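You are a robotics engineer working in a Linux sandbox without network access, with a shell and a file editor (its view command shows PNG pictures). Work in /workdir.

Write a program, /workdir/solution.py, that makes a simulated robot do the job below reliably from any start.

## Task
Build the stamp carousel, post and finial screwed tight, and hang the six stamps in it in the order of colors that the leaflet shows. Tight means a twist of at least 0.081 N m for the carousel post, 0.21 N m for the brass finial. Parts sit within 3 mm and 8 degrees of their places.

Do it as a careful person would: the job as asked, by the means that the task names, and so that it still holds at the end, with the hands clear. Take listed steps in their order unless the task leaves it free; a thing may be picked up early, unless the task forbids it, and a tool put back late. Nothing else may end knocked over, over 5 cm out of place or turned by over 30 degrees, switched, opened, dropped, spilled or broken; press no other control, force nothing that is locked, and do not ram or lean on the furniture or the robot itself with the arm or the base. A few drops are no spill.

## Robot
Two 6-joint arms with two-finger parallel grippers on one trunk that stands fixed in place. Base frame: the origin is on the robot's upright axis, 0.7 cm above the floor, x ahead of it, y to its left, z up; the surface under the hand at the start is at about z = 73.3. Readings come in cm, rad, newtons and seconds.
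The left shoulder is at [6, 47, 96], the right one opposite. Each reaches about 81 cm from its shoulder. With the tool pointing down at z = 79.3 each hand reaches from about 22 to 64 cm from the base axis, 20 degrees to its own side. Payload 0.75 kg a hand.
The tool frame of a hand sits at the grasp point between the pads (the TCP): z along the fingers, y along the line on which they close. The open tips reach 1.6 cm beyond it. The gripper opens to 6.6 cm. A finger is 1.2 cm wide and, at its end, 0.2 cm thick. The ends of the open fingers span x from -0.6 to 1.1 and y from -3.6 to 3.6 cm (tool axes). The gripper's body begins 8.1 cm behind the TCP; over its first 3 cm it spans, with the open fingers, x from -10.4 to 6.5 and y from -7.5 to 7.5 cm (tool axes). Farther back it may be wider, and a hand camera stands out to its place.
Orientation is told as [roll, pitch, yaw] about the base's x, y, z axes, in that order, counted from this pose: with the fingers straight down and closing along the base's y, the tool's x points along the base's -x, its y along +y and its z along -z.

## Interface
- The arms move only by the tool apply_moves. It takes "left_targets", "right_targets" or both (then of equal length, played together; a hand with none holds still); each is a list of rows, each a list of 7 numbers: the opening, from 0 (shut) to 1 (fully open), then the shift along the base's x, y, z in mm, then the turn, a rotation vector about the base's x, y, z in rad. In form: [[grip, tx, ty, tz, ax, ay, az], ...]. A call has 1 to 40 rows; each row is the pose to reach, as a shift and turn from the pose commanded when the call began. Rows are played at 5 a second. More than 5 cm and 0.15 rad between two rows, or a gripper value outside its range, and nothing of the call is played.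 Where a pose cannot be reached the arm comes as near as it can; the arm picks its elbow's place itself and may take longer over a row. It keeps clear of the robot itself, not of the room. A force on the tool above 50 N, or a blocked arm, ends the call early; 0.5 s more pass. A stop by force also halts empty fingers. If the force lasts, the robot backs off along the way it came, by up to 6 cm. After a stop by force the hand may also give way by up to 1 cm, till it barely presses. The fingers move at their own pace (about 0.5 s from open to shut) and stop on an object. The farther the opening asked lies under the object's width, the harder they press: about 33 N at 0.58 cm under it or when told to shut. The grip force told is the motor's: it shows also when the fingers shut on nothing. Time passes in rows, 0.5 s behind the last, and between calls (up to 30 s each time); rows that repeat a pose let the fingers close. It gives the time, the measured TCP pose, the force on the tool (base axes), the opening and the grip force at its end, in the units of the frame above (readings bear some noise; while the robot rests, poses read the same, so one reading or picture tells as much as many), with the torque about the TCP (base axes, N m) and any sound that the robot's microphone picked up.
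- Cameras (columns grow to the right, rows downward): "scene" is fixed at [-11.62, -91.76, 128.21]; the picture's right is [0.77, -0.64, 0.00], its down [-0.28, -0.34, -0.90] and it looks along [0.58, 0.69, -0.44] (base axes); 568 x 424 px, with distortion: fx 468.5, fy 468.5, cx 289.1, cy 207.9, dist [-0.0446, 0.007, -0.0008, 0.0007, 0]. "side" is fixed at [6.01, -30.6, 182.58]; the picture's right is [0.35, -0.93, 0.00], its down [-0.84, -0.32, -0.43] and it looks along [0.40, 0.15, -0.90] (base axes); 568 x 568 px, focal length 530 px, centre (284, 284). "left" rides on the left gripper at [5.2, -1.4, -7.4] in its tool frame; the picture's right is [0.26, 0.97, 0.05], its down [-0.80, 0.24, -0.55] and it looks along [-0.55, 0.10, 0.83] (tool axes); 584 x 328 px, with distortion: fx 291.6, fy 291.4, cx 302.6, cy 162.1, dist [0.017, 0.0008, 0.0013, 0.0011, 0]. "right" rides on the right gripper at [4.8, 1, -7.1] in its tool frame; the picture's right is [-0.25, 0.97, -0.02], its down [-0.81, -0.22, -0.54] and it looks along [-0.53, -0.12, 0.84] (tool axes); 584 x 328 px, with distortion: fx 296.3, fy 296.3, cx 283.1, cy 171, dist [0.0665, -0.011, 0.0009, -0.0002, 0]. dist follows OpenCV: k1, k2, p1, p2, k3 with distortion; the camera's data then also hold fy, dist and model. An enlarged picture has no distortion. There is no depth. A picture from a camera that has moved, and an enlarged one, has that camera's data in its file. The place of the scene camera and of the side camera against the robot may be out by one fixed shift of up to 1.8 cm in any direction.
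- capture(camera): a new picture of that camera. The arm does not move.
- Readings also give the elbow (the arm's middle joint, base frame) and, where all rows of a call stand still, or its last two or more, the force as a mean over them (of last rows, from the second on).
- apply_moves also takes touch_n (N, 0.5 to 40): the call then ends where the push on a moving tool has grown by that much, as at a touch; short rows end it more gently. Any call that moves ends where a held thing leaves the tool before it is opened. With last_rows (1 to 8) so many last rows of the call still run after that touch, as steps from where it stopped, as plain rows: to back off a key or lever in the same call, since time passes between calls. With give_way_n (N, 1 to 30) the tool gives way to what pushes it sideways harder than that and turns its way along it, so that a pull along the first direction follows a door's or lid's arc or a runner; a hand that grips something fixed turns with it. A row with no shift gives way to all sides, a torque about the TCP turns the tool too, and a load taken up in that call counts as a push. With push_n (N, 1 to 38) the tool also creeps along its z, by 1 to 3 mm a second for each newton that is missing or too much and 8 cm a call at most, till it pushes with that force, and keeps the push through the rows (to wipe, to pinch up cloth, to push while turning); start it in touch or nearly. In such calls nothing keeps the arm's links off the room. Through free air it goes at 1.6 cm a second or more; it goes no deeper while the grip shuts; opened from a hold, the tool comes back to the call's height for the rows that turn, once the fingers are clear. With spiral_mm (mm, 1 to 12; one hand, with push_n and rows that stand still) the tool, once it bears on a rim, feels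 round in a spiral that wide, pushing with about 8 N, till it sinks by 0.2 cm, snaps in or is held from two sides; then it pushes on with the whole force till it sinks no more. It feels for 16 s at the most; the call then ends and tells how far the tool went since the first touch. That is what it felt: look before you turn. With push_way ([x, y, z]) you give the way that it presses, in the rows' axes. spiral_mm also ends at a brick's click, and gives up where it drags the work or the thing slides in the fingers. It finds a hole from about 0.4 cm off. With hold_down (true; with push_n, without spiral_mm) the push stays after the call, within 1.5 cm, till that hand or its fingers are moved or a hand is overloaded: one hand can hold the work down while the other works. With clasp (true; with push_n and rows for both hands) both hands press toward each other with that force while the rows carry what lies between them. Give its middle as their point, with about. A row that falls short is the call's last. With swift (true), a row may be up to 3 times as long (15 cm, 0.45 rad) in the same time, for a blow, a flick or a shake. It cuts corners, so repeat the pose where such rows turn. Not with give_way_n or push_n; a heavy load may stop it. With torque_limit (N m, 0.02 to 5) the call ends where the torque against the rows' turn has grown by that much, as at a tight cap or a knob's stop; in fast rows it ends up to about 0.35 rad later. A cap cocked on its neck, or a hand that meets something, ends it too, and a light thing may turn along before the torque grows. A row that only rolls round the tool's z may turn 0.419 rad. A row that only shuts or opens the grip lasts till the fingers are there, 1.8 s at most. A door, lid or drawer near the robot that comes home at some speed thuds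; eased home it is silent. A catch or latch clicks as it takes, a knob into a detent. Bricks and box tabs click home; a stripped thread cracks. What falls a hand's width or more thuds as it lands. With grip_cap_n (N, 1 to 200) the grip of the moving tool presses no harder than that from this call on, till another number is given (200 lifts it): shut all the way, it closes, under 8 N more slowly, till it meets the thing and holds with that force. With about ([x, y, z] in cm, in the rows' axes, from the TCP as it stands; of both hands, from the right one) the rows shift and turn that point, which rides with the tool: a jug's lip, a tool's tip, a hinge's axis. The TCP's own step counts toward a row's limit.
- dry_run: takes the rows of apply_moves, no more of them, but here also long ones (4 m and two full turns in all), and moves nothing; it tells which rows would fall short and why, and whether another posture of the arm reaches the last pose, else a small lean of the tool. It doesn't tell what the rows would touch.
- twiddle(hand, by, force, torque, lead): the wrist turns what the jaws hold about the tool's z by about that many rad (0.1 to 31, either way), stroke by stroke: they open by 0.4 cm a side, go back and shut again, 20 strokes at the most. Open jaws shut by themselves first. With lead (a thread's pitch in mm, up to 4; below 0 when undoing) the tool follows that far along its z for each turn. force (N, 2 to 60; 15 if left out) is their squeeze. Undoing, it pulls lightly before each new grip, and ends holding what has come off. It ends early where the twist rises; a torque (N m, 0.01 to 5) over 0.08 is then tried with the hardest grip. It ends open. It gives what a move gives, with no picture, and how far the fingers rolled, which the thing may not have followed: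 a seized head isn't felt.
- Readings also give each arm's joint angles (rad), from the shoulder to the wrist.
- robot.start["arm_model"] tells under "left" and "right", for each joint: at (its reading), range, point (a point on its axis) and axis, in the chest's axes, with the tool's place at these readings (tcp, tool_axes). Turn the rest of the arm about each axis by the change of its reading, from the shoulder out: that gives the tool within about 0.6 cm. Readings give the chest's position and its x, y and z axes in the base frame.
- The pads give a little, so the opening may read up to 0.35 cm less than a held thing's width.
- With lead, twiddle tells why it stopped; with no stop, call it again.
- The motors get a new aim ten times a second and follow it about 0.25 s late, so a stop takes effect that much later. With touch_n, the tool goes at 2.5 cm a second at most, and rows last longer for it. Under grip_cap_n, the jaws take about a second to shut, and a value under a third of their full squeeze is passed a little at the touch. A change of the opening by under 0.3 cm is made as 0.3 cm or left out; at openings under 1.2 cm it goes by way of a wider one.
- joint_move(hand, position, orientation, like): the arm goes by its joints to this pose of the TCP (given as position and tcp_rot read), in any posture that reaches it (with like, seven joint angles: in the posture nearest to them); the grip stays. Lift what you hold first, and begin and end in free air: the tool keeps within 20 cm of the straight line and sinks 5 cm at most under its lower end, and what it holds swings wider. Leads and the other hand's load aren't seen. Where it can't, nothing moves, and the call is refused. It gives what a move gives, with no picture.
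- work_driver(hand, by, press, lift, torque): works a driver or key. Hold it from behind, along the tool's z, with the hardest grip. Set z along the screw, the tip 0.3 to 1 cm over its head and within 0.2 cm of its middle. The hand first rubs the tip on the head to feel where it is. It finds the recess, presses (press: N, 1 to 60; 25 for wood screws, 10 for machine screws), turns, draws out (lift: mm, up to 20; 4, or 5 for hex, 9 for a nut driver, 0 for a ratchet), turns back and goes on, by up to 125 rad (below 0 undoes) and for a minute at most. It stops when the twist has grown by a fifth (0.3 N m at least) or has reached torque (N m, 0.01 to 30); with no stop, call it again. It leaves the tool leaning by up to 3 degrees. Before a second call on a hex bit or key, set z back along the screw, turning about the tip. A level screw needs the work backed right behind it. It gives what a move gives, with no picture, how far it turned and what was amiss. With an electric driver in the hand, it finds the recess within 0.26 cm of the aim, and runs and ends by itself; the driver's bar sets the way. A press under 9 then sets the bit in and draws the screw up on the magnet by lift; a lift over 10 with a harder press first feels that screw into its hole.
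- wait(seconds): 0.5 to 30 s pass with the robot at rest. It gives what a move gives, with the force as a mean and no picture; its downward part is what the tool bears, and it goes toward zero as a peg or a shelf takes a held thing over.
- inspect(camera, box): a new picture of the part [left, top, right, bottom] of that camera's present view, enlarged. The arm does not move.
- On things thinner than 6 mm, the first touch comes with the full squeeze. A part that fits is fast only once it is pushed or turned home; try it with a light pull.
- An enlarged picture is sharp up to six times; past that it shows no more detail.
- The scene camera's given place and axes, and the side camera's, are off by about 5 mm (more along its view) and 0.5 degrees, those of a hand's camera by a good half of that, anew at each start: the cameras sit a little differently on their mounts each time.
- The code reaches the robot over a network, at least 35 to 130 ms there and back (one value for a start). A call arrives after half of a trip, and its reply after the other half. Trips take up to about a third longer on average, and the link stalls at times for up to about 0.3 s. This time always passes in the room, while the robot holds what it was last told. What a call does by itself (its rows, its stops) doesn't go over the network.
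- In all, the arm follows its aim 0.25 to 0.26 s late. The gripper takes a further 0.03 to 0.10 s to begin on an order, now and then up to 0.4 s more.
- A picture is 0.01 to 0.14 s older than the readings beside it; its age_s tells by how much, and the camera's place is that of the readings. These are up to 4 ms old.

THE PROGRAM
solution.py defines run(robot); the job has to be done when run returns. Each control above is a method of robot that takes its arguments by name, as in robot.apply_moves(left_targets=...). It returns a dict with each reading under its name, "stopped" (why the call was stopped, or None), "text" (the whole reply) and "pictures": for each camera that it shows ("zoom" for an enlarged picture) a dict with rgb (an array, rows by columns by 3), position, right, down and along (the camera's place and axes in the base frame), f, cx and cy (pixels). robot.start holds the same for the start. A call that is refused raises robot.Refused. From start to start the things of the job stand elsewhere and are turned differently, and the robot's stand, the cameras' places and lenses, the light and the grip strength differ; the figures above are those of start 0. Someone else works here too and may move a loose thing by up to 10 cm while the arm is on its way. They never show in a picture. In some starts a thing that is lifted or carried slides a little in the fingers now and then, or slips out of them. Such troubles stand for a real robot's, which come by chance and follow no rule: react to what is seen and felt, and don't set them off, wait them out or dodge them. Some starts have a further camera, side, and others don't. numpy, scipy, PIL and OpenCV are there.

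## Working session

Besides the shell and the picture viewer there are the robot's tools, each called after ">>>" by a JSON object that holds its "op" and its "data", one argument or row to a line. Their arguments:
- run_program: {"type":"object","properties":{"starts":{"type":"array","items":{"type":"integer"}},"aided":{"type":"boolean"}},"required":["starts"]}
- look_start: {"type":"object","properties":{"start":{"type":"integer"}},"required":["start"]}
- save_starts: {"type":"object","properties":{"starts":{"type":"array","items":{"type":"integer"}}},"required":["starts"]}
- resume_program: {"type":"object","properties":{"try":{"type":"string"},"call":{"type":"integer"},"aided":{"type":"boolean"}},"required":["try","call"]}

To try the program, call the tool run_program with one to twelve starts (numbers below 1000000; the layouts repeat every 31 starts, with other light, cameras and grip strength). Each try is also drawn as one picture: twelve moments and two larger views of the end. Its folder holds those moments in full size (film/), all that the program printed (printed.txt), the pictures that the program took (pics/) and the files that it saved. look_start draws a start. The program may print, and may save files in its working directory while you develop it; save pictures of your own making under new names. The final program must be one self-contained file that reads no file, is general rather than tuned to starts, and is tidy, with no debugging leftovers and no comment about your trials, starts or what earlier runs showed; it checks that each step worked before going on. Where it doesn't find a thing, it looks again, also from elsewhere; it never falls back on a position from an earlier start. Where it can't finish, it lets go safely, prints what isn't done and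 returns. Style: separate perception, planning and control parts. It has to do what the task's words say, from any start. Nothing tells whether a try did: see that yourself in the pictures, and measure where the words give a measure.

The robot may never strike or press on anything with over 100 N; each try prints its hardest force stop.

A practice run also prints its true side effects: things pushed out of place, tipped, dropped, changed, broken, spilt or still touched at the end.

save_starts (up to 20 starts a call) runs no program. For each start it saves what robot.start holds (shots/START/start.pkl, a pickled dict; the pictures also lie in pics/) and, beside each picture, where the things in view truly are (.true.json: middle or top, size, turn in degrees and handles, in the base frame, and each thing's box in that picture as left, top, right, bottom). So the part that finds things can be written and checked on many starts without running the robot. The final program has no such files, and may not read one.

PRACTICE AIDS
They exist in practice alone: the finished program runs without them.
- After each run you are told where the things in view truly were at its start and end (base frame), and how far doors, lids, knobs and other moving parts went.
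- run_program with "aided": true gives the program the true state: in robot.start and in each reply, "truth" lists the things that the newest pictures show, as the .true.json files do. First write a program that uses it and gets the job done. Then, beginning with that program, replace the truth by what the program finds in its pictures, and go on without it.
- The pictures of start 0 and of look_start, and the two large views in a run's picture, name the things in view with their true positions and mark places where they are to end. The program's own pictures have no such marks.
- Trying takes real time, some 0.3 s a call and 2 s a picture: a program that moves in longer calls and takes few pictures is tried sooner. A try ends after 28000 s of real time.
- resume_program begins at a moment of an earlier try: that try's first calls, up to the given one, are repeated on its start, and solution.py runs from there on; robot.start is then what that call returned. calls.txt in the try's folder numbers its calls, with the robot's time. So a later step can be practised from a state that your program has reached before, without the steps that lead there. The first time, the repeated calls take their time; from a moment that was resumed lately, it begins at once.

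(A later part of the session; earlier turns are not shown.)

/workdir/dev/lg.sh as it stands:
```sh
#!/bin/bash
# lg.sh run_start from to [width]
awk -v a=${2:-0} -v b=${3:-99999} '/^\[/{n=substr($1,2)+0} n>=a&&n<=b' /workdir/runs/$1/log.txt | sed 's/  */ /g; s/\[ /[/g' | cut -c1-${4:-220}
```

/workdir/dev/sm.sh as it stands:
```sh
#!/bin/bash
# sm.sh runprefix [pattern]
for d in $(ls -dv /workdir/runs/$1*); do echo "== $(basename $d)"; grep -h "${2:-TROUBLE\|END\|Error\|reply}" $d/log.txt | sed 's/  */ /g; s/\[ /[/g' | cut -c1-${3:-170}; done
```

>>> {"op": "run_program", "data": {
  "starts": [53,54,55,56,57,58,59,60,61,62,63,64],
  "aided": true
}}

```text
start 53: the program ran to its end; ended at 1479 s after 1002 calls; force stops 0; side effects: none; picture: runs/047_start53/film.png
truly, at the start (base frame, cm): carousel foot middle [39.4, -8.9, 74.8], turned -21.0 degrees; stamp holder disc middle [44.8, -29.2, 74.7], turned 71.0 degrees; red office stamp middle [48.5, 20.5, 77.2], turned 174.0 degrees; yellow office stamp middle [44.9, 40.8, 77.2], turned -24.0 degrees; green office stamp middle [47.8, 32.5, 77.2], turned 109.0 degrees; blue office stamp middle [26.6, 17.3, 76.6], turned 30.0 degrees; white office stamp middle [28.9, 30.5, 77.2], turned -99.0 degrees; black office stamp middle [56.7, 30.2, 76.6], turned -41.0 degrees; carousel post middle [33.2, -24.4, 80.1], turned -112.0 degrees; brass finial middle [27.8, -28.0, 74.9], turned 130.0 degrees; stamp board middle [39.9, 31.7, 73.6], turned -94.0 degrees; carousel board middle [40.0, -34.0, 74.1], turned -87.0 degrees; carousel leaflet middle [69.1, -3.4, 86.6], turned -91.0 degrees
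truly, at the end (base frame, cm): carousel foot middle [31.0, -5.5, 74.8], turned -32.0 degrees; stamp holder disc middle [31.0, -5.5, 86.7], turned 149.0 degrees; red office stamp middle [26.5, -7.9, 85.2], turned 119.0 degrees; yellow office stamp middle [30.9, -10.6, 85.2], turned 179.0 degrees; green office stamp middle [35.3, -8.2, 85.2], turned -120.0 degrees; blue office stamp middle [35.4, -3.1, 85.2], turned 119.0 degrees; white office stamp middle [31.1, -0.4, 85.2], turned -1.0 degrees; black office stamp middle [26.7, -2.9, 85.2], turned -122.0 degrees; carousel post middle [31.0, -5.5, 81.9], turned -127.0 degrees; brass finial middle [31.0, -5.5, 88.4], turned -111.0 degrees; carousel board middle [40.0, -34.0, 74.1], turned -87.0 degrees; stamp board middle [39.9, 31.7, 73.6], turned -94.0 degrees
Trouble the disc does not come to rest on the post's shoulder
left: [] worst mm/yaw/tilt [1.1 1.  0. ] order [1 1 1 1 1]

start 54: the program ran to its end; ended at 2455 s after 1668 calls; force stops 0; side effects: none; picture: runs/047_start54/film.png
truly, at the start (base frame, cm): carousel foot middle [52.6, -2.7, 75.1], turned -118.0 degrees; stamp holder disc middle [67.0, -38.0, 74.9], turned -25.0 degrees; red office stamp middle [40.7, 21.7, 76.9], turned -107.0 degrees; yellow office stamp middle [55.5, 42.0, 77.5], turned 161.0 degrees; green office stamp middle [53.4, 15.7, 76.9], turned -102.0 degrees; blue office stamp middle [46.2, 41.6, 77.5], turned -124.0 degrees; white office stamp middle [54.0, 24.1, 77.5], turned -52.0 degrees; black office stamp middle [62.7, 40.8, 77.5], turned -70.0 degrees; carousel post middle [50.0, -25.1, 80.5], turned -73.0 degrees; brass finial middle [69.6, -22.1, 75.1], turned 19.0 degrees; stamp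 board middle [56.6, 30.9, 73.8], turned -85.0 degrees
truly, at the end (base frame, cm): carousel foot middle [46.6, -9.2, 75.1], turned 15.0 degrees; stamp holder disc middle [46.6, -9.3, 87.2], turned 132.0 degrees; red office stamp middle [51.7, -8.3, 85.8], turned -77.0 degrees; yellow office stamp middle [48.3, -4.4, 85.8], turned -17.0 degrees; green office stamp middle [43.2, -5.3, 85.8], turned 42.0 degrees; blue office stamp middle [41.5, -10.3, 85.8], turned 102.0 degrees; white office stamp middle [44.9, -14.1, 85.8], turned 160.0 degrees; black office stamp middle [50.0, -13.2, 85.8], turned 42.0 degrees; carousel post middle [46.6, -9.2, 82.3], turned -145.0 degrees; brass finial middle [46.6, -9.2, 89.0], turned -170.0 degrees; stamp board middle [56.7, 30.9, 73.8], turned -85.0 degrees; carousel board middle [58.6, -31.3, 74.3], turned -89.0 degrees
Trouble the finial sits askew in the fingers
Trouble the left arm has no free place to look from
Trouble the left arm has no free place to look from
Trouble the left arm has no free place to look from
Trouble the left arm has no free place to look from
Trouble the left arm has no free place to look from
Trouble the left arm has no free place to look from
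Trouble the left arm has no free place to look from
left: ['look the carousel over'] worst mm/yaw/tilt [1.7 2.  0. ] order [1 1 1 1 1]

start 55: the program ran to its end; ended at 1174 s after 772 calls; force stops 0; side effects: none; picture: runs/047_start55/film.png
truly, at the start (base frame, cm): carousel foot middle [43.7, -8.1, 75.1], turned -143.0 degrees; stamp holder disc middle [40.3, -48.4, 75.0], turned 17.0 degrees; red office stamp middle [28.1, 17.6, 76.8], turned -179.0 degrees; yellow office stamp middle [45.3, 20.9, 77.4], turned -92.0 degrees; green office stamp middle [53.1, 35.5, 76.8], turned -8.0 degrees; blue office stamp middle [58.5, 27.4, 76.8], turned -179.0 degrees; white office stamp middle [29.4, 24.1, 76.8], turned -65.0 degrees; black office stamp middle [33.2, 35.8, 76.8], turned 122.0 degrees; carousel post middle [34.2, -37.1, 80.3], turned -46.0 degrees; brass finial middle [50.8, -28.8, 75.1], turned -78.0 degrees; stamp board middle [43.5, 20.5, 73.9], turned -86.0 degrees; carousel leaflet middle [71.0, -6.4, 86.9], turned -87.0 degrees; carousel board middle [43.1, -41.6, 74.3], turned -80.0 degrees
truly, at the end (base frame, cm): carousel foot middle [33.3, -5.7, 75.1], turned -152.0 degrees; stamp holder disc middle [33.3, -5.7, 86.6], turned 49.0 degrees; red office stamp middle [30.1, -9.5, 85.2], turned 138.0 degrees; yellow office stamp middle [34.9, -10.4, 85.2], turned -159.0 degrees; green office stamp middle [38.1, -6.6, 85.2], turned -101.0 degrees; blue office stamp middle [36.5, -1.9, 85.2], turned 140.0 degrees; white office stamp middle [31.7, -1.1, 85.2], turned -161.0 degrees; black office stamp middle [28.5, -4.8, 85.2], turned -100.0 degrees; carousel post middle [33.3, -5.7, 82.0], turned -80.0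 degrees; brass finial middle [33.3, -5.7, 88.3], turned -42.0 degrees; carousel board middle [43.1, -41.6, 74.3], turned -80.0 degrees; stamp board middle [43.5, 20.5, 73.9], turned -86.0 degrees
left: [] worst mm/yaw/tilt [1.1 2.  0. ] order [1 1 1 1 1]

start 56: the program ran to its end; ended at 1548 s after 1048 calls; force stops 0; side effects: none; picture: runs/047_start56/film.png
truly, at the start (base frame, cm): carousel foot middle [53.0, -9.1, 74.7], turned -156.0 degrees; stamp holder disc middle [51.1, -30.2, 74.6], turned 89.0 degrees; red office stamp middle [61.3, 29.2, 77.1], turned -170.0 degrees; yellow office stamp middle [47.5, 29.7, 77.1], turned -61.0 degrees; green office stamp middle [55.9, 26.7, 77.1], turned 8.0 degrees; blue office stamp middle [62.7, 10.1, 77.1], turned 120.0 degrees; white office stamp middle [44.1, 9.7, 77.1], turned -160.0 degrees; black office stamp middle [56.6, 10.0, 77.1], turned -141.0 degrees; carousel post middle [34.5, -35.1, 80.3], turned -106.0 degrees; brass finial middle [53.3, -50.6, 74.8], turned -166.0 degrees; carousel board middle [45.3, -43.0, 73.9], turned -81.0 degrees
truly, at the end (base frame, cm): carousel foot middle [41.1, -6.7, 74.7], turned -18.0 degrees; stamp holder disc middle [41.1, -6.7, 87.1], turned -120.0 degrees; red office stamp middle [43.7, -2.1, 85.6], turned -32.0 degrees; yellow office stamp middle [38.4, -2.1, 85.6], turned -150.0 degrees; green office stamp middle [35.9, -6.8, 85.6], turned 90.0 degrees; blue office stamp middle [38.5, -11.3, 85.6], turned 150.0 degrees; white office stamp middle [43.8, -11.3, 85.6], turned 30.0 degrees; black office stamp middle [46.4, -6.7, 85.6], turned 90.0 degrees; carousel post middle [41.1, -6.7, 82.1], turned 22.0 degrees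; brass finial middle [41.1, -6.7, 88.9], turned 126.0 degrees; carousel board middle [45.3, -43.0, 73.9], turned -81.0 degrees
Trouble the blue stamp does not go into its slot
left: [] worst mm/yaw/tilt [1.3 2.  0. ] order [1 1 1 1 1]

start 57: the program ran to its end; ended at 1392 s after 992 calls; force stops 0; side effects: none; picture: runs/047_start57/film.png
truly, at the start (base frame, cm): carousel foot middle [51.8, -23.3, 74.9], turned 119.0 degrees; stamp holder disc middle [59.9, -59.4, 74.8], turned -146.0 degrees; red office stamp middle [36.7, 7.9, 77.2], turned 120.0 degrees; yellow office stamp middle [47.7, 5.0, 77.2], turned -103.0 degrees; green office stamp middle [55.9, 24.2, 76.7], turned -94.0 degrees; blue office stamp middle [43.2, 22.4, 77.2], turned -170.0 degrees; white office stamp middle [27.1, 24.0, 76.7], turned 95.0 degrees; black office stamp middle [52.5, 4.9, 77.2], turned 153.0 degrees; carousel post middle [42.6, -43.5, 80.2], turned -27.0 degrees; brass finial middle [32.3, -42.6, 74.3], turned 80.0 degrees; stamp board middle [43.0, 15.2, 73.7], turned -86.0 degrees; carousel board middle [49.9, -50.1, 74.1], turned -91.0 degrees; carousel leaflet middle [74.6, -17.2, 86.6], turned -87.0 degrees
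truly, at the end (base frame, cm): carousel foot middle [33.6, -8.4, 74.9], turned 105.0 degrees; stamp holder disc middle [33.7, -8.4, 86.7], turned -114.0 degrees; red office stamp middle [31.6, -13.1, 85.3], turned 156.0 degrees; yellow office stamp middle [36.6, -12.5, 85.3], turned 36.0 degrees; green office stamp middle [38.7, -7.9, 85.3], turned -84.0 degrees; blue office stamp middle [35.8, -3.8, 85.3], turned 157.0 degrees; white office stamp middle [30.6, -4.4, 85.3], turned -143.0 degrees; black office stamp middle [28.6, -8.9, 85.3], turned 94.0 degrees; carousel post middle [33.6, -8.4, 82.0], turned -109.0 degrees; brass finial middle [33.6, -8.4, 88.5], turned -8.0 degrees; carousel board middle [49.9, -50.1, 74.1], turned -91.0 degrees
left: [] worst mm/yaw/tilt [1.6 2.  0. ] order [1 1 1 1 1]

start 58: the program ran to its end; ended at 1641 s after 1159 calls; force stops 0; side effects: none; picture: runs/047_start58/film.png
truly, at the start (base frame, cm): carousel foot middle [48.4, -7.5, 75.2], turned 160.0 degrees; stamp holder disc middle [46.3, -50.8, 75.1], turned -87.0 degrees; red office stamp middle [62.7, 10.2, 76.9], turned -108.0 degrees; yellow office stamp middle [41.3, 13.8, 77.5], turned -88.0 degrees; green office stamp middle [36.6, 28.1, 77.5], turned 108.0 degrees; blue office stamp middle [48.8, 13.1, 77.5], turned 84.0 degrees; white office stamp middle [63.2, 24.2, 76.9], turned 81.0 degrees; black office stamp middle [38.5, 22.1, 77.5], turned 7.0 degrees; carousel post middle [34.5, -32.5, 80.4], turned 155.0 degrees; brass finial middle [41.6, -32.3, 75.2], turned -138.0 degrees; stamp board middle [46.1, 21.3, 74.0], turned -68.0 degrees; carousel board middle [41.1, -41.6, 74.4], turned -110.0 degrees; carousel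 leaflet middle [72.0, -18.9, 87.0], turned -97.0 degrees
truly, at the end (base frame, cm): carousel foot middle [34.3, -7.8, 75.2], turned 75.0 degrees; stamp holder disc middle [34.3, -7.8, 86.8], turned -101.0 degrees; red office stamp middle [33.4, -12.6, 85.4], turned 169.0 degrees; yellow office stamp middle [38.1, -11.0, 85.4], turned 50.0 degrees; green office stamp middle [39.0, -6.1, 85.4], turned -70.0 degrees; blue office stamp middle [35.2, -2.9, 85.4], turned -9.0 degrees; white office stamp middle [30.5, -4.5, 85.4], turned 49.0 degrees; black office stamp middle [29.6, -9.4, 85.4], turned -71.0 degrees; carousel post middle [34.3, -7.8, 82.1], turned 46.0 degrees; brass finial middle [34.3, -7.8, 88.5], turned 131.0 degrees; carousel board middle [41.1, -41.6, 74.4], turned -110.0 degrees; stamp board middle [46.1, 21.3, 74.0], turned -68.0 degrees
Trouble the foot is not where it was seen
left: [] worst mm/yaw/tilt [1. 2. 0.] order [1 1 1 1 1]

start 59: the program ran to its end; ended at 1246 s after 834 calls; force stops 0; side effects: none; picture: runs/047_start59/film.png
truly, at the start (base frame, cm): carousel foot middle [42.6, -6.9, 75.3], turned -163.0 degrees; stamp holder disc middle [46.2, -29.6, 75.1], turned -121.0 degrees; red office stamp middle [41.8, 41.4, 74.9], turned -175.0 degrees; yellow office stamp middle [40.1, 10.0, 77.2], turned -25.0 degrees; green office stamp middle [45.2, 31.6, 77.8], turned -42.0 degrees; blue office stamp middle [30.3, 28.4, 77.8], turned -2.0 degrees; white office stamp middle [58.0, 13.8, 77.2], turned 60.0 degrees; black office stamp middle [42.7, 14.9, 77.8], turned -168.0 degrees; carousel post middle [28.9, -33.1, 81.1], turned 22.0 degrees; brass finial middle [47.8, -46.8, 75.3], turned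 125.0 degrees; stamp board middle [39.9, 24.7, 73.9], turned -96.0 degrees; carousel board middle [42.0, -37.6, 74.4], turned -69.0 degrees; carousel leaflet middle [71.8, -6.7, 86.9], turned -89.0 degrees
truly, at the end (base frame, cm): carousel foot middle [33.4, -6.8, 75.3], turned 175.0 degrees; stamp holder disc middle [33.4, -6.8, 88.2], turned -109.0 degrees; red office stamp middle [31.6, -12.0, 86.7], turned -19.0 degrees; yellow office stamp middle [37.0, -10.9, 86.7], turned 41.0 degrees; green office stamp middle [38.8, -5.7, 86.7], turned 99.0 degrees; blue office stamp middle [35.3, -1.6, 86.7], turned 161.0 degrees; white office stamp middle [29.8, -2.6, 86.7], turned 41.0 degrees; black office stamp middle [28.0, -7.8, 86.7], turned -80.0 degrees; carousel post middle [33.4, -6.8, 83.0], turned -137.0 degrees; brass finial middle [33.4, -6.8, 90.1], turned 34.0 degrees; carousel board middle [42.0, -37.6, 74.4], turned -69.0 degrees; stamp board middle [39.9, 24.7, 73.9], turned -96.0 degrees
left: [] worst mm/yaw/tilt [1. 2. 0.] order [1 1 1 1 1]

start 60: the program ran to its end; ended at 1501 s after 1152 calls; force stops 0; side effects: none; picture: runs/047_start60/film.png
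truly, at the start (base frame, cm): carousel foot middle [40.2, -6.2, 75.5], turned 174.0 degrees; stamp holder disc middle [45.7, -31.9, 75.2], turned -127.0 degrees; white office stamp middle [32.9, 30.0, 77.8], turned -52.0 degrees; yellow office stamp middle [27.8, 20.4, 77.8], turned -147.0 degrees; green office stamp middle [29.2, 6.4, 77.2], turned -72.0 degrees; blue office stamp middle [26.8, 30.7, 77.8], turned -68.0 degrees; red office stamp middle [40.0, 9.9, 77.8], turned 6.0 degrees; black office stamp middle [19.5, 18.6, 77.2], turned -145.0 degrees; carousel post middle [37.3, -38.4, 80.5], turned -105.0 degrees; brass finial middle [32.1, -54.3, 75.5], turned 109.0 degrees; stamp board middle [36.5, 20.9, 74.3], turned -88.0 degrees; carousel leaflet middle [63.5, -7.3, 87.3], turned -86.0 degrees; carousel board middle [42.3, -47.0, 74.7], turned -87.0 degrees
truly, at the end (base frame, cm): carousel foot middle [28.9, -8.7, 75.5], turned 166.0 degrees; stamp holder disc middle [28.8, -8.8, 86.7], turned -107.0 degrees; white office stamp middle [27.4, -13.3, 85.3], turned -17.0 degrees; yellow office stamp middle [32.1, -12.3, 85.3], turned -139.0 degrees; green office stamp middle [33.5, -7.8, 85.3], turned -77.0 degrees; blue office stamp middle [30.3, -4.2, 85.3], turned -17.0 degrees; red office stamp middle [25.6, -5.2, 85.3], turned 42.0 degrees; black office stamp middle [24.1, -9.8, 85.3], turned -78.0 degrees; carousel post middle [28.9, -8.7, 82.2], turned -52.0 degrees; brass finial middle [28.9, -8.7, 88.3], turned 22.0 degrees; carousel board middle [42.3, -47.0, 74.7], turned -87.0 degrees; stamp board middle [36.5, 20.9, 74.3], turned -88.0 degrees
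Trouble the left arm stopped: left hand out of reach, approached as far as the arm can
left: [] worst mm/yaw/tilt [1.4 2.  0. ] order [1 1 1 1 1]

start 61: the program ran to its end; ended at 1564 s after 1100 calls; force stops 0; side effects: none; picture: runs/047_start61/film.png
truly, at the start (base frame, cm): carousel foot middle [52.2, 1.2, 75.7], turned 111.0 degrees; stamp holder disc middle [49.7, -36.7, 75.6], turned 24.0 degrees; white office stamp middle [36.4, 15.0, 77.5], turned -12.0 degrees; yellow office stamp middle [46.4, 12.6, 75.4], turned 18.0 degrees; green office stamp middle [37.5, 27.2, 77.5], turned -93.0 degrees; blue office stamp middle [67.7, 25.8, 77.5], turned -52.0 degrees; red office stamp middle [51.6, 27.0, 78.0], turned -5.0 degrees; black office stamp middle [56.3, 41.1, 77.5], turned 152.0 degrees; carousel post middle [39.8, -20.8, 80.9], turned 94.0 degrees; brass finial middle [44.8, -22.3, 75.7], turned 128.0 degrees; stamp board middle [53.6, 27.2, 74.5], turned -100.0 degrees; carousel board middle [47.8, -29.9, 74.9], turned -87.0 degrees
truly, at the end (base frame, cm): carousel foot middle [41.1, -7.3, 75.7], turned 109.0 degrees; stamp holder disc middle [41.1, -7.2, 87.4], turned -12.0 degrees; white office stamp middle [37.7, -10.9, 86.0], turned 138.0 degrees; yellow office stamp middle [42.6, -12.0, 86.0], turned 18.0 degrees; green office stamp middle [45.9, -8.2, 86.0], turned -104.0 degrees; blue office stamp middle [44.4, -3.5, 86.0], turned -42.0 degrees; red office stamp middle [39.5, -2.5, 86.0], turned 19.0 degrees; black office stamp middle [36.2, -6.2, 86.0], turned 78.0 degrees; carousel post middle [41.1, -7.3, 82.7], turned 147.0 degrees; brass finial middle [41.1, -7.3, 89.1], turned -51.0 degrees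; carousel board middle [47.8, -29.9, 74.9], turned -87.0 degrees; stamp board middle [53.6, 27.2, 74.5], turned -100.0 degrees
Trouble the post is not in the fingers
left: [] worst mm/yaw/tilt [0.8 2.  0. ] order [1 1 1 1 1]

start 62: the program ran to its end; ended at 1447 s after 996 calls; force stops 0; side effects: none; picture: runs/047_start62/film.png
truly, at the start (base frame, cm): carousel foot middle [41.5, -10.5, 74.8], turned -56.0 degrees; stamp holder disc middle [53.7, -54.1, 74.7], turned -151.0 degrees; red office stamp middle [44.2, 0.0, 74.4], turned 144.0 degrees; yellow office stamp middle [52.0, 17.8, 74.4], turned 97.0 degrees; green office stamp middle [54.3, 22.9, 76.6], turned -153.0 degrees; blue office stamp middle [53.2, 29.7, 76.6], turned 101.0 degrees; white office stamp middle [41.7, 15.1, 77.2], turned 178.0 degrees; black office stamp middle [31.6, 7.0, 77.2], turned 109.0 degrees; carousel post middle [37.3, -43.5, 80.2], turned -133.0 degrees; brass finial middle [28.4, -44.3, 74.2], turned 45.0 degrees; stamp board middle [36.3, 14.6, 73.6], turned -79.0 degrees; carousel leaflet middle [65.5, -14.5, 86.5], turned -87.0 degrees
truly, at the end (base frame, cm): carousel foot middle [31.4, -10.1, 74.8], turned -90.0 degrees; stamp holder disc middle [31.4, -10.1, 86.9], turned -100.0 degrees; red office stamp middle [30.5, -15.3, 85.5], turned 169.0 degrees; yellow office stamp middle [35.4, -13.5, 85.5], turned 50.0 degrees; green office stamp middle [36.3, -8.4, 85.5], turned 109.0 degrees; blue office stamp middle [32.4, -5.1, 85.5], turned -9.0 degrees; white office stamp middle [27.4, -6.8, 85.5], turned -130.0 degrees; black office stamp middle [26.5, -11.9, 85.5], turned 110.0 degrees; carousel post middle [31.4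, -10.1, 82.1], turned 109.0 degrees; brass finial middle [31.4, -10.1, 88.7], turned -19.0 degrees; carousel board middle [46.8, -51.5, 74.0], turned -94.0 degrees
left: [] worst mm/yaw/tilt [1.4 1.  0. ] order [1 1 1 1 1]

start 63: the program ran to its end; ended at 1447 s after 961 calls; force stops 0; side effects: none; picture: runs/047_start63/film.png
truly, at the start (base frame, cm): carousel foot middle [45.9, -0.9, 75.8], turned 128.0 degrees; stamp holder disc middle [62.9, -37.3, 75.7], turned 1.0 degrees; red office stamp middle [50.8, 31.6, 78.3], turned -109.0 degrees; yellow office stamp middle [42.1, 30.3, 78.3], turned 105.0 degrees; green office stamp middle [29.2, 38.0, 77.7], turned 162.0 degrees; blue office stamp middle [45.8, 37.7, 78.3], turned -136.0 degrees; white office stamp middle [32.3, 20.9, 77.7], turned -140.0 degrees; black office stamp middle [51.4, 18.7, 77.7], turned -131.0 degrees; carousel post middle [41.4, -24.6, 81.4], turned 139.0 degrees; brass finial middle [38.1, -25.3, 75.8], turned 16.0 degrees; stamp board middle [48.1, 31.7, 74.5], turned -84.0 degrees
truly, at the end (base frame, cm): carousel foot middle [37.2, -6.7, 75.8], turned 115.0 degrees; stamp holder disc middle [37.2, -6.7, 88.4], turned 18.0 degrees; red office stamp middle [36.0, -11.9, 86.8], turned 167.0 degrees; yellow office stamp middle [41.1, -10.3, 86.8], turned 48.0 degrees; green office stamp middle [42.3, -5.1, 86.8], turned -72.0 degrees; blue office stamp middle [38.3, -1.4, 86.8], turned 168.0 degrees; white office stamp middle [33.2, -3.1, 86.8], turned -133.0 degrees; black office stamp middle [32.1, -8.3, 86.8], turned -73.0 degrees; carousel post middle [37.2, -6.7, 83.3], turned 29.0 degrees; brass finial middle [37.2, -6.7, 90.2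], turned -136.0 degrees; stamp board middle [48.1, 31.7, 74.5], turned -84.0 degrees; carousel board middle [51.6, -32.7, 75.0], turned -86.0 degrees
left: [] worst mm/yaw/tilt [0.9 1.  0. ] order [1 1 1 1 1]

start 64: the program ran to its end; ended at 1426 s after 978 calls; force stops 0; side effects: none; picture: runs/047_start64/film.png
truly, at the start (base frame, cm): carousel foot middle [45.2, -9.0, 75.2], turned -59.0 degrees; stamp holder disc middle [54.8, -46.7, 75.1], turned 25.0 degrees; red office stamp middle [59.3, 23.6, 77.6], turned -28.0 degrees; yellow office stamp middle [35.8, 16.0, 74.9], turned -104.0 degrees; green office stamp middle [54.4, 24.8, 77.6], turned 67.0 degrees; blue office stamp middle [55.8, 11.0, 77.6], turned -28.0 degrees; white office stamp middle [52.3, 34.8, 77.0], turned 143.0 degrees; black office stamp middle [33.0, 13.6, 77.0], turned 13.0 degrees; carousel post middle [36.5, -37.3, 80.4], turned 108.0 degrees; brass finial middle [58.8, -34.8, 74.7], turned -19.0 degrees; stamp board middle [50.1, 18.0, 74.0], turned -88.0 degrees; carousel leaflet middle [74.6, -11.6, 87.0], turned -88.0 degrees
truly, at the end (base frame, cm): carousel foot middle [37.1, -6.2, 75.2], turned -63.0 degrees; stamp holder disc middle [37.1, -6.2, 86.9], turned 117.0 degrees; red office stamp middle [34.4, -10.4, 85.5], turned -30.0 degrees; yellow office stamp middle [39.3, -10.7, 85.5], turned -149.0 degrees; green office stamp middle [42.1, -6.4, 85.5], turned -96.0 degrees; blue office stamp middle [39.8, -2.0, 85.5], turned -33.0 degrees; white office stamp middle [34.8, -1.8, 85.5], turned 27.0 degrees; black office stamp middle [32.1, -5.9, 85.5], turned 86.0 degrees; carousel post middle [37.1, -6.2, 82.2], turned 18.0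 degrees; brass finial middle [37.1, -6.2, 88.6], turned -103.0 degrees; carousel board middle [42.5, -44.1, 74.5], turned -83.0 degrees
Trouble the yellow stamp is not where it was seen
left: [] worst mm/yaw/tilt [1. 4. 0.] order [1 1 1 1 1]
```

```bash
cd /workdir/dev && ./sm.sh 047 "TROUBLE\|Error\|heard\|SITS False" 130; ./lg.sh 047_start54 0 9999 150 | grep "STEP\|HOP\|SITS"
```

```text
== 047_start53
[330] TROUBLE the disc does not come to rest on the post's shoulder
== 047_start54
[525] TROUBLE the finial sits askew in the fingers
[926] TROUBLE there is no way to take the yellow stamp to its place
[1062] SITS False [-0.3 1.6 0.1] [0. 0. 1.] TRUE tan 0.5 rad 0.6 dz -1.4 yaw 1 tilt 0
[1131] TROUBLE there is no way to take the blue stamp to its place
[1201] SITS False [-0.2 2.6 0.1] [0. 0. -1.5] TRUE tan 0.2 rad 2.4 dz -1.4 yaw -2 tilt 1
[1232] TROUBLE the left arm has no free place to look from
[1306] TROUBLE the left arm has no free place to look from
[1380] TROUBLE the left arm has no free place to look from
[1454] SITS False [-4. 0.1 0.4] [0. 0. 6.] TRUE tan 1.5 rad 0.8 dz -1.4 yaw 0 tilt 0
[1454] TROUBLE the left arm has no free place to look from
[1525] TROUBLE the left arm has no free place to look from
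[1595] TROUBLE the left arm has no free place to look from
[1665] TROUBLE the left arm has no free place to look from
== 047_start55
== 047_start56
[605] TROUBLE there is no way to take the yellow stamp to its place
[798] TROUBLE there is no way to take the blue stamp to its place
[856] TROUBLE the blue stamp does not go into its slot
[982] SITS False [0.1 0.4 0.2] [0. 0. -13.] TRUE tan -1.0 rad 0.2 dz -1.5 yaw -13 tilt 0
== 047_start57
== 047_start58
[145] TROUBLE the foot is not where it was seen
== 047_start59
== 047_start60
[908] TROUBLE the left arm stopped: left hand out of reach, approached as far as the arm can
== 047_start61
[184] TROUBLE the post is not in the fingers
== 047_start62
== 047_start63
[892] SITS False [-0.3 1.4 -0.2] [0. 0. -1.5] TRUE tan -0.1 rad 1.4 dz -1.6 yaw -2 tilt 0
== 047_start64
[637] TROUBLE the yellow stamp is not where it was seen
[1] STEP read the leaflet cpu 0
[70] STEP get the foot into reach cpu 7
[233] STEP screw the post tight cpu 258
[233] HOP post right tilt 0 cost 0.7 [46.11 -10.29 77.05] True
[418] STEP put the disc on cpu 260
[418] HOP disc right tilt 22 cost 1.0 [47.18 -9.78 86.59] True
[482] STEP screw the finial tight cpu 261
[482] HOP finial right tilt 33 cost 8.4 [55.6 -48.6 73.74] False
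[509] HOP finial right tilt 0 cost 2.0 [47.1 -9.85 88.87] True
[610] HOP finial right tilt 0 cost 2.3 [47.19 -9.69 88.74] True
[867] STEP hang the green stamp cpu 281
[867] HOP green left tilt 11 cost 6.7 [43.6 9. 73.8] False
[891] HOP green right tilt 33 cost 2.0 [52.7 -9.83 82.85] True
[925] SITS True [0.4 0. -0.3] [0. 0. 0.] TRUE tan -0.0 rad 0.3 dz -1.4 yaw 0 tilt 0
[926] STEP hang the yellow stamp cpu 283
[953] HOP yellow left tilt 44 cost 5.4 [42.76 -11.77 82.87] True
[992] SITS True [0.1 -0. 0.3] [0. 0. 0.] TRUE tan -0.1 rad -0.3 dz -1.4 yaw 0 tilt 0
[993] STEP hang the red stamp cpu 292
[993] HOP red left tilt 33 cost 2.2 [43.21 -6.5 82.83] True
[1028] SITS True [0.6 0.2 0.3] [0. 0. 0.] TRUE tan 0.4 rad 0.5 dz -1.4 yaw 0 tilt 0
[1029] STEP hang the black stamp cpu 294
[1029] HOP black left tilt 33 cost 2.1 [48.01 -4.22 82.85] True
[1062] SITS False [-0.3 1.6 0.1] [0. 0. 1.] TRUE tan 0.5 rad 0.6 dz -1.4 yaw 1 tilt 0
[1090] SITS True [-0. 0.2 -0.1] [0. 0. 0.] TRUE tan 0.4 rad -0.6 dz -1.4 yaw -0 tilt 0
[1091] STEP hang the white stamp cpu 296
[1091] HOP white left tilt 45 cost 4.9 [52.11 -7.21 82.83] True
[1130] SITS True [0.5 -0.2 -0.1] [0. 0. 0.] TRUE tan -0.1 rad 0.6 dz -1.4 yaw -1 tilt 0
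[1131] STEP hang the blue stamp cpu 299
[1162] HOP blue left tilt 45 cost 3.1 [41.8 -10.86 82.85] True
[1201] SITS False [-0.2 2.6 0.1] [0. 0. -1.5] TRUE tan 0.2 rad 2.4 dz -1.4 yaw -2 tilt 1
[1226] SITS True [-0.3 0. 0. ] [0. 0. 1.] TRUE tan 0.8 rad 0.2 dz -1.4 yaw 0 tilt 0
[1227] STEP look the carousel over cpu 306
[1232] SITS True [0.7 0.5 0.2] [0. 0. 0.] TRUE tan 1.5 rad 0.8 dz -1.4 yaw 0 tilt 0
[1306] SITS True [0.8 0.2 0.3] [0. 0. 0.] TRUE tan 1.5 rad 0.8 dz -1.4 yaw 0 tilt 0
[1380] SITS True [0.8 0.2 0.2] [0. 0. 0.] TRUE tan 1.5 rad 0.8 dz -1.4 yaw 0 tilt 0
[1454] SITS False [-4. 0.1 0.4] [0. 0. 6.] TRUE tan 1.5 rad 0.8 dz -1.4 yaw 0 tilt 0
```

```bash
cd /workdir/dev && ./lg.sh 047_start54 70 233 120 | grep -v "fit q\| go " | head -60; echo; ./lg.sh 047_start53 296 335 150 | grep -v " go "| awk '/fit q/{if(c++>5)next}1' | head -60
```

```text
[70] STEP get the foot into reach cpu 7
[140] accept 1 foot [0.77 0.5 0.02]
[140] accept 1 disc [0.72 0.41 0.04]
[140] accept 5 stamp [0.5 0.48 0.47 0.45 0.45 0.4 0.35 0.22 0.2 ]
[140] accept 1 post [0.5 0.38 0.24]
[140] accept 1 finial [0.74 0.26 0.26]
[140] accept 0 disc [0.72 0.41 0.04]
[140] accept 0 stamp [0.5 0.48 0.47 0.45 0.45 0.4 0.35 0.22 0.2 ]
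[140] accept 0 post [0.5 0.38 0.24]
[140] accept 0 finial [0.74 0.26 0.26]
[140] SURVEY missing ['white'] table 73.7 s 0.9950563228468585 
 leaflet p[83.4 19.66 86.8 ] lean[3.89 -57.16] yaw4 s1.000 None 
 foot p[53.08 -3.06 73.75] lean[0. 0.] yaw0 s0.995 vsT [5 -4 2] Tyaw -118 tilt 0 
 disc p[67.03 -38.57 74.37] lean[-0.16 0.16] yaw34 s0.995 vsT [0 -6 3] Tyaw -25 tilt 0 
 red p[41.48 21.36 73.73] lean[0. 0.] yaw70 s0.995 vsT [8 -3 2] Tyaw -107 tilt 0 
 green p[54.1 15.35 73.68] lean[0. 0.] yaw78 s0.995 vsT [7 -3 1] Tyaw -102 tilt 0 
 yellow p[56.55 41.65 74.2 ] lean[0. 0.] yaw163 s0.995 vsT [10 -3 0] Tyaw 161 tilt 0 
 black p[63.82 40.36 74.12] lean[0. 0.] yaw110 s0.995 vsT [11 -4 0] Tyaw -70 tilt 0 
 blue p[47.21 41.24 74.15] lean[0. 0.] yaw54 s0.995 vsT [10 -4 0] Tyaw -124 tilt 0 
 post p[50.05 -25.55 74.17] lean[0. 0.] yaw0 s0.995 vsT [1 -4 0] Tyaw -73 tilt 0 
 finial p[69.91 -22.63 74.19] lean[0. 0.] yaw0 s0.995 vsT [3 -5 1] Tyaw 19 tilt 0
[208] accept 1 foot [0.81 0.8 0.27 0.09]
[208] accept 1 disc [0.76 0.76 0.76 0.42 0.41]
[208] accept 5 stamp [0.51 0.5 0.5 0.5 0.49 0.49 0.49 0.49 0.47]
[208] accept 1 post [0.52 0.52 0.4 0.4 0.34 0.34 0.33 0.33 0.3 ]
[208] accept 1 finial [0.74 0.74 0.72 0.63 0.6 0.59 0.56 0.54 0.54]
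[208] accept 0 disc [0.76 0.76 0.76 0.42 0.41]
[208] accept 1 stamp [0.51 0.5 0.5 0.5 0.49 0.49 0.49 0.49 0.47]
[208] accept 0 post [0.52 0.52 0.4 0.4 0.34 0.34 0.33 0.33 0.3 ]
[208] accept 0 finial [0.74 0.74 0.72 0.63 0.6 0.59 0.56 0.54 0.54]
[208] SURVEY missing [] table 73.7 s 0.9950563228468585 
 leaflet p[83.4 19.66 86.8 ] lean[3.89 -57.16] yaw4 s1.000 None 
 foot p[53.08 -3.05 73.74] lean[0. 0.] yaw11 s0.995 vsT [5 -3 2] Tyaw -118 tilt 0 
 disc p[67.01 -38.54 74.36] lean[-0.19 -0.07] yaw35 s0.995 vsT [0 -5 3] Tyaw -25 tilt 0 
 red p[41.53 21.39 73.67] lean[-0.95 0.44] yaw70 s0.995 vsT [8 -3 1] Tyaw -107 tilt 0 
 green p[54.13 15.36 73.61] lean[0. 0.] yaw78 s0.995 vsT [7 -3 0] Tyaw -102 tilt 0 
 black p[63.8 40.34 74.16] lean[0. 0.] yaw111 s0.995 vsT [11 -5 0] Tyaw -70 tilt 0 
 blue p[47.18 41.25 74.2 ] lean[0. 0.] yaw55 s0.995 vsT [10 -4 0] Tyaw -124 tilt 0 
 yellow p[56.18 41.35 74.35] lean[3.35 2.72] yaw153 s0.995 vsT [9 -5 2] Tyaw 161 tilt 0 
 post p[50.15 -25.56 74.18] lean[0. 0.] yaw-6 s0.995 vsT [2 -5 1] Tyaw -73 tilt 0 
 finial p[69.92 -22.63 74.19] lean[0. 0.] yaw0 s0.995 vsT [3 -5 1] Tyaw 19 tilt 0 
 white p[54.63 23.7 74.3 ] lean[2.92 -0.13] yaw126 s0.995 vsT [8 -4 1] Tyaw -52 tilt 0
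[213] move err [-0.7 -0.4 0.1] left p[51.89 -1.06 80.56] lean[15.39 -33.43] F[-17.3 14.5 4.2] M[-0.15 -0.21 0.18] w1.84 
[214] move err [0.4 -0.3 0.2] left p[52.81 -2.8 78.28] lean[15.32 -33.53] F[-20.4 17.6 5.8] M[-0.21 -0.2 0.17] w1.84 g0
[216] settle True 0 [0.4 -0.1 -0.4]
[217] move err [1.1 -1.3 2.5] left p[52.92 -2.93 77.95] lean[15.37 -33.51] F[-13.3 12.5 5. ] M[0.01 -0.05 0.05] w1.84 g0
[218] shut -0.11 left p[52.96 -3.04 78. ] lean[15.52 -33.97] F[4.5 -3.5 4. ] M[0.23 0.28 -0.3 ] w0.69 g33
[219] bear 0 moved [-0. -0.2 -0.1] left p[52.96 -3.06 77.99] lean[15.58 -33.83] F[3.4 -2.5 -2.1] M[0. 0.38 -0.11] w0.69 
[220] move err [5.2 6. -0.6] left p[52.41 -3.54 77.98] lean[15.86 -33.41] F[-0.3 3.5 -6.7] M[-0.22 0.01 0.14] w0.71 g33
[221] move err [-1.1 1.7 -0.8] left p[50.71 -5.05 77.96] lean[15.31 -33.5 ] F[-1. 3.1 -3.4] M[0.06 0.34 -0.11] w0.71 g33
[222] move err [2.2 3.4 -0.6] left p[49.96 -5.97 77.98] lean[15.77 -33.63] F[-14.6 17.4 2.2] M[-0.04 0.26 -0.08] w0.71 g
[223] move err [5.7 5.5 -0.7] left p[49.24 -6.85 77.97] lean[16.02 -33.62] F[-15.1 20.6 5.5] M[0.09 0.46 -0.15] w0.71 g3
[224] move err [7.3 4.5 -1.1] left p[48.33 -8.04 77.94] lean[16.1 -33.71] F[-15.7 21.2 4.7] M[-0.13 -0.01 0.09] w0.71 g3
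[225] move err [7.5 6. -1.3] left p[47.28 -8.98 77.92] lean[16.06 -33.64] F[-12.8 17.8 4.9] M[0.13 0.32 -0.11] w0.74 g33
[226] move err [6.5 5.3 -1.2] left p[46.1 -10.13 77.92] lean[15.92 -33.54] F[-15.7 23. 5.2] M[-0.22 -0.05 0.1 ] w0.74 g3
[227] move err [-0.4 -0.2 0. ] left p[46.06 -10.14 77.93] lean[15.69 -33.81] F[4.9 -7.2 2.5] M[0.03 -0.08 0.04] w0.71 g3
[229] move err [-0.2 -0.6 -0.6] left p[45.41 -8.34 80.14] lean[15.6 -33.93] F[15.4 -18.8 -8.9] M[0.12 0.03 -0.11] w1.82 
[230] move err [-0.2 -0.2 -1.5] left p[44.58 -6.58 82.27] lean[15.53 -33.85] F[16. -19.2 -7. ] M[0.28 0.19 -0.16] w1.82 
[233] STEP screw the post tight cpu 258
[233] HOP post right tilt 0 cost 0.7 [46.11 -10.29 77.05] True

[296] shut -0.14 right p[45.35 -29.01 76.01] lean[0.5 0.28] F[4.3 4.4 7.9] M[-0.71 0.16 0.01] w2.38 g33
[297] move err [-1.4 -0.9 -1.3] right p[45.21 -29.11 80.88] lean[0.17 0.32] F[-2.5 -1. -10.7] M[0.09 -0.35 0.03] w2.38 g33
[299] fit q0.83 s0.5 disc p[44.84 -29.28 78.62] lean[0.57 -0.09] yaw10 s0.970 d [0. -0.1 -0.5] vsT [1 -1 -2] Tyaw 71 tilt 0
[299] in hand [0.41 -0.01 0.99] [-0.7 -0.1 -57.3] w 2.38
[301] move err [-1.4 0.6 0.3] right p[31.69 -5.03 91.17] lean[0.71 0.48] F[2.5 4. 6.9] M[-0.24 0.24 0. ] w2.38 g33
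[303] fit q0.77 s0.5 disc p[31.44 -5.33 88.9 ] lean[-0.05 -0.06] yaw30 s0.970 d [-0. -0. 0.1] vsT [3 0 -1] Tyaw 90 tilt 0
[303] fit q0.42 s0.4 disc p[31.44 -5.33 88.9 ] lean[0.03 -0.19] yaw7 s0.970 d [0. -0.1 0.1] vsT [3 0 -1] Tyaw 90 tilt 0
[303] fit q0.43 s0.5 disc p[31.44 -5.33 88.91] lean[0.05 -0.13] yaw19 s0.970 d [0. -0.1 0.1] vsT [3 0 -1] Tyaw 90 tilt 0
[303] fit q0.51 s0.4 disc p[31.44 -5.33 88.9 ] lean[0. -0.12] yaw42 s0.970 d [0. -0. 0.] vsT [3 0 -1] Tyaw 90 tilt 0
[303] fit q0.38 s0.4 disc p[31.44 -5.33 88.9 ] lean[-0.01 -0.07] yaw52 s0.970 d [0. -0. 0.] vsT [3 0 -1] Tyaw 90 tilt 0
[303] in hand [0.42 -0.01 0.98] [-0.8 -0.2 -57.3] w 2.38
[304] move err [-1.1 0.6 0.5] right p[31.72 -5.03 90.49] lean[0.8 0.55] F[2.4 4.2 6.4] M[-0.25 0.24 0. ] w2.38 g33
[305] settle True 1 [-0.4 0.2 -0.5]
[306] move err [-0. 0. 0.8] right p[31.83 -5.08 89.57] lean[0.5 0.45] F[1.2 2.7 6.4] M[-0.32 0.1 0.05] w2.38 g33
[307] move err [0.2 0.2 5.3] right p[31.84 -5.07 89.45] lean[0.54 0.5 ] F[4.5 9.8 16.9] M[-0.52 0.3 0.02] w2.38 g32
[308] move err [1. -0.4 6.5] right p[31.84 -5.07 89.45] lean[0.69 0.66] F[6.1 8.3 18.2] M[-0.56 0.37 0.05] w2.38 g33
[309] move err [-0.6 1.1 6.5] right p[31.83 -5.09 89.45] lean[0.73 0.87] F[7.8 14.2 7.6] M[-0.43 0.22 -0.05] w2.38 g34
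[310] move err [-0. -1.7 6.6] right p[31.83 -5.07 89.46] lean[0.73 0.87] F[-11.5 -21.1 5.2] M[0.15 -0.07 0.02] w2.38 g34
[311] move err [0.9 1.4 6.4] right p[31.8 -5.11 89.45] lean[1.01 1.08] F[10.6 17.5 4.2] M[-0.27 0.24 0.02] w2.38 g33
[312] move err [-1.2 -0.5 6.7] right p[31.91 -5.03 89.47] lean[0.62 0.5 ] F[-14.6 -21.4 6.2] M[0.05 -0.09 -0.02] w2.38 g33
[313] move err [2.2 -0.3 6.3] right p[31.8 -5.09 89.45] lean[0.73 0.94] F[12.5 15.3 3.8] M[-0.31 0.23 -0.01] w2.38 g33
[314] move err [-2.1 1.7 6.6] right p[31.83 -5.07 89.46] lean[0.81 0.87] F[-7.7 -9.5 7.2] M[-0.46 0.26 -0.03] w2.38 g33
[315] move err [1. -2.4 6.5] right p[31.82 -5.06 89.46] lean[0.73 0.79] F[-7.8 -17.8 6.8] M[-0.04 0.11 0.03] w2.38 g32
[316] move err [0.1 2.5 6.4] right p[31.79 -5.13 89.45] lean[1.01 1.07] F[9.4 18.6 3.7] M[-0.26 0.26 -0.05] w2.38 g33
[317] move err [-0. -0.9 7.3] right p[32.02 -4.94 89.53] lean[0.73 0.79] F[-12.4 -21.9 6.5] M[0.16 0.01 0.01] w2.38 g33
[318] move err [2.7 0.5 5.7] right p[31.81 -5.13 89.44] lean[0.97 1.11] F[13.1 16.4 2.5] M[-0.32 0.22 0.01] w2.38 g33
[319] move err [-2.8 0.7 6.5] right p[31.84 -5.07 89.44] lean[0.57 0.62] F[-13.4 -19.6 5.5] M[0.11 -0.12 -0.07] w2.38 g34
[320] move err [2.1 -2. 6.5] right p[31.81 -5.07 89.44] lean[0.73 0.46] F[6. 5.2 9.2] M[-0.44 0.14 0.02] w2.38 g33
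[321] move err [-0.8 2.6 6.5] right p[31.83 -5.11 89.43] lean[0.72 1.03] F[7.8 17.6 3.9] M[-0.36 0.15 -0.06] w2.38 g33
[322] move err [-0.5 -2.3 6.8] right p[31.86 -5.02 89.46] lean[0.73 0.63] F[-12.4 -22.2 6.6] M[0.13 0.02 -0.02] w2.38 g33
[323] move err [1.8 1.8 6.4] right p[31.79 -5.1 89.44] lean[1.05 1.12] F[11.4 16.4 3.2] M[-0.35 0.12 0.05] w2.38 g34
[324] move err [-2.8 -0.5 6.5] right p[31.84 -5.07 89.44] lean[0.74 0.62] F[-13.9 -19.4 4.9] M[0.11 -0.1 0. ] w2.38 g33
[325] move err [2.6 -1. 6.5] right p[31.8 -5.09 89.44] lean[0.89 0.87] F[11.7 15.6 2.7] M[-0.37 0.24 0.05] w2.38 g34
[326] move err [-1.9 1.9 6.5] right p[31.83 -5.12 89.43] lean[0.73 1.19] F[6.3 15.3 3. ] M[-0.34 0.14 -0.03] w2.38 g33
[327] move err [0.8 -2.4 6.7] right p[31.86 -5.03 89.45] lean[0.81 0.87] F[-11.7 -22.3 5.9] M[0.18 -0.04 0.04] w2.38 g33
[328] move err [1.4 2.4 6.4] right p[31.85 -5.12 89.43] lean[1.09 1.24] F[9.2 17.4 3.9] M[-0.29 0.13 -0.08] w2.38 g33
[329] move err [-0.6 -0.5 7.3] right p[32. -4.95 89.51] lean[0.66 0.71] F[-13.4 -22. 5.8] M[0.14 -0.04 -0.06] w2.38 g34
[330] move err [3. 0.1 5.6] right p[31.82 -5.11 89.42] lean[0.97 0.96] F[10.7 17.3 3.7] M[-0.39 0.12 0.04] w2.38 g33
[330] TROUBLE the disc does not come to rest on the post's shoulder
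[333] move err [-0.1 0.2 -1.6] right p[31.81 -5.08 90.75] lean[0.76 0.76] F[-1.5 -1.6 -8.3] M[0.23 -0.22 0.01] w2.38 g33
[334] move err [0.1 -0.5 -1.9] right p[31.84 -5.16 93.23] lean[0.74 0.77] F[-1.9 -0.9 -9.2] M[0.25 -0.24 0. ] w2.38 g33
```

```bash
cd /workdir/dev && ./lg.sh 047_start56 843 862 150 | grep -v " go " | awk '/fit q/{k=$1 $5; if(s[k]++)next}1' | head -40; echo;  ./lg.sh 047_start58 140 146 150 | awk '/fit q/{k=$1 $5; if(s[k]++)next}1'| tail -5; echo; ./lg.sh 047_start60 895 912 150 | awk '/fit q/{k=$1 $5; if(s[k]++)next}1'
```

```text
[844] fit q0.74 s0.9 blue p[62.84 10.21 79.31] lean[1.8 -0.04] yaw121 s1.016 d [1.3 -0.3 -0.2] vsT [0 1 0] Tyaw 120 tilt 0
[844] in hand [0.21 0.02 1.05] [-33.2 0.1 -46.7] w 2.41
[847] fit q0.71 s0.9 blue p[40.27 5.58 85.5 ] lean[0.06 -0.28] yaw91 s1.016 d [-0.2 0. 0.1] vsT [1 2 1] Tyaw 90 tilt 2
[847] in hand [0.21 -0.01 1.03] [-33.2 0.1 -46.7] w 2.41
[847] fit q0.39 s0.5 disc p[39.59 -5.99 86.82] lean[-0. -0.] yaw121 s1.016 d [-0.5 2.5 1.8] vsT [0 2 5] Tyaw -129 tilt 0
[849] move err [-0.1 -0.8 -0.2] left p[31.24 -5.86 89.99] lean[23.7 -23.22] F[-0.8 -1.9 5.4] M[0.33 0.16 0.19] w2.41 g33
[851] fit q0.45 s0.9 blue p[31.35 -6. 83.37] lean[-0.3 -0.48] yaw90 s1.016 d [-2.1 0.9 -1.3] vsT [1 2 1] Tyaw 90 tilt 2
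[851] in hand [0.23 0.03 1. ] [-36.3 2.3 -44.2] w 2.41
[851] fit q0.36 s0.8 disc p[39.59 -5.94 86.89] lean[-0. -0.] yaw120 s1.016 d [0. 0.5 0.8] vsT [0 3 6] Tyaw -129 tilt 0
[853] settle True 2 [-0.4 0.2 -0.2]
[854] move err [-12.7 -6.2 1.2] left p[32.77 -5.49 89.79] lean[22.56 -28.9 ] F[-14.4 16.2 2.3] M[-0.25 -0.04 -0.12] w2.41 g34
[856] fit q0.68 s0.9 blue p[33.01 -5.82 83.38] lean[0.57 0.11] yaw81 s1.016 d [-0.3 0.3 0.1] vsT [1 2 2] Tyaw 80 tilt 2
[856] in hand [0.24 0.02 0.98] [-36.8 2.3 -43.9] w 2.41
[856] fit q0.14 s0.4 disc p[39.55 -5.95 86.55] lean[-0. -0.] yaw111 s1.016 d [-0.1 -0. 0.3] vsT [-8 6 3] Tyaw -122 tilt 0
[857] move err [-11.6 -6.7 1.8] left p[33.59 -5.94 89.83] lean[23.38 -28.7 ] F[-12. 14.5 2.7] M[-0.07 0.17 -0.04] w2.41 g33
[858] move err [-0.5 -1.6 -0.6] left p[31.92 -5.09 89.59] lean[24.21 -27.95] F[7.7 -17.5 -5.1] M[0.19 0.08 0.09] w2.41 g33
[859] move err [-1.7 -1. -1.7] left p[30.81 -4.92 92.28] lean[23.97 -27.64] F[1. 0.5 -9.1] M[-0.3 -0.08 -0.14] w2.41 g34
[861] move err [-1.4 -0. -0.9] left p[30.66 -4.92 93.69] lean[23.96 -27.64] F[0.5 1.3 -9.2] M[-0.3 -0.09 -0.17] w2.41 g33
[862] move err [-1.8 -0. -2.3] left p[30.63 -4.92 96.04] lean[23.85 -27.73] F[-0.4 -0.4 -8.4] M[-0.31 -0.14 -0.09] w2.41 g33

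 post p[34.88 -32.43 74.72] lean[0. 0.] yaw0 s0.951 vsT [4 1 4] Tyaw 155 tilt 0 
 finial p[42.05 -32.23 74.81] lean[0. 0.] yaw0 s0.951 vsT [4 1 6] Tyaw -138 tilt 0
[143] go right [0.69 0.71 1.25 0.15 0.93 -0.53] [-2. -0.1 1. ]
[145] fit q0.08 s0.6 foot p[48.97 -7.08 74.25] lean[0. 0.] yaw0 s0.951 d [1.8 4. 0.3] vsT [36 -53 5] Tyaw 160 tilt 0
[145] TROUBLE the foot is not where it was seen

[896] move err [0.6 0.8 -0.6] left p[27.41 -11.1 90.99] lean[0.06 -33.47] F[8.7 -19.9 -3.2] M[-0.14 -0.17 0.1 ] w3.75 g0
[897] move err [1.3 -0.3 -1.5] left p[27.54 -9.38 93.27] lean[0.07 -33.57] F[8. -18.5 -2.9] M[-0.2 -0.24 0.08] w3.75 g0
[898] go left [-0.09 -0.39 2.03 0. 1.4 -0. ] [2.4 -0.5 -0.3]
[899] go right [1.01 0.04 1.98 0. 0.83 -1.02] [-0.3 -0.3 1.5]
[901] fit q0.66 s0.7 disc p[28.84 -8.73 85.94] lean[0. 0.] yaw12 s0.914 d [-0.9 -1.3 0.6] vsT [0 1 0] Tyaw -107 tilt 0
[901] fit q0.86 s0.6 white p[27.4 -13.3 82.41] lean[0. 0.] yaw162 s0.914 d [0.2 -1.2 0.4] vsT [0 0 2] Tyaw -16 tilt 0
[901] SITS True [-0.1 0.3 0.4] [0. 0. 0.] TRUE tan 0.3 rad -0.4 dz -1.4 yaw 1 tilt 0
[902] STEP hang the black stamp cpu 38
[902] HOP black left tilt 45 cost 6.7 [43.6 -4.2 74.12] False
[903] go right [-0.09 -0.39 2.03 0. 1.4 -0. ] [0.1 -0.9 -1.4]
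[904] go left [0.56 0.36 2.12 0.75 1.19 -2.51] [-0.2 0.8 -0.9]
[906] fit q0.55 s0.3 black p[19.73 18.71 74.14] lean[0. 0.] yaw34 s0.914 d [3. -0.4 0.9] vsT [2 1 0] Tyaw -145 tilt 0
[907] move err [-0.2 0.5 0.2] left p[21.74 20.15 82.19] lean[-33.64 -22.57] F[3.2 -0.5 6.5] M[0.03 0.23 -0.18] w3.75 g0
[908] reply apply_moves {} {'left hand out of reach, approached as far as the arm can': "row 5 (row 5: the arm would meet the robot's body; short by 0
[908] TROUBLE the left arm stopped: left hand out of reach, approached as far as the arm can
[910] move err [-1.3 -0.1 -1.3] left p[22.04 20.43 82.63] lean[-33.74 -22.87] F[-2.5 -0.7 -9.2] M[-0.03 -0.26 0.22] w3.75 g0
[911] move err [-1.8 0.1 -1.1] left p[23.62 21.64 84.63] lean[-33.77 -22.5 ] F[-0.7 -0.7 -9.1] M[-0.06 -0.29 0.18] w3.75 g0
[912] go left [-0.09 -0.39 2.03 0. 1.4 -0. ] [0.1 1. 0.9]
```

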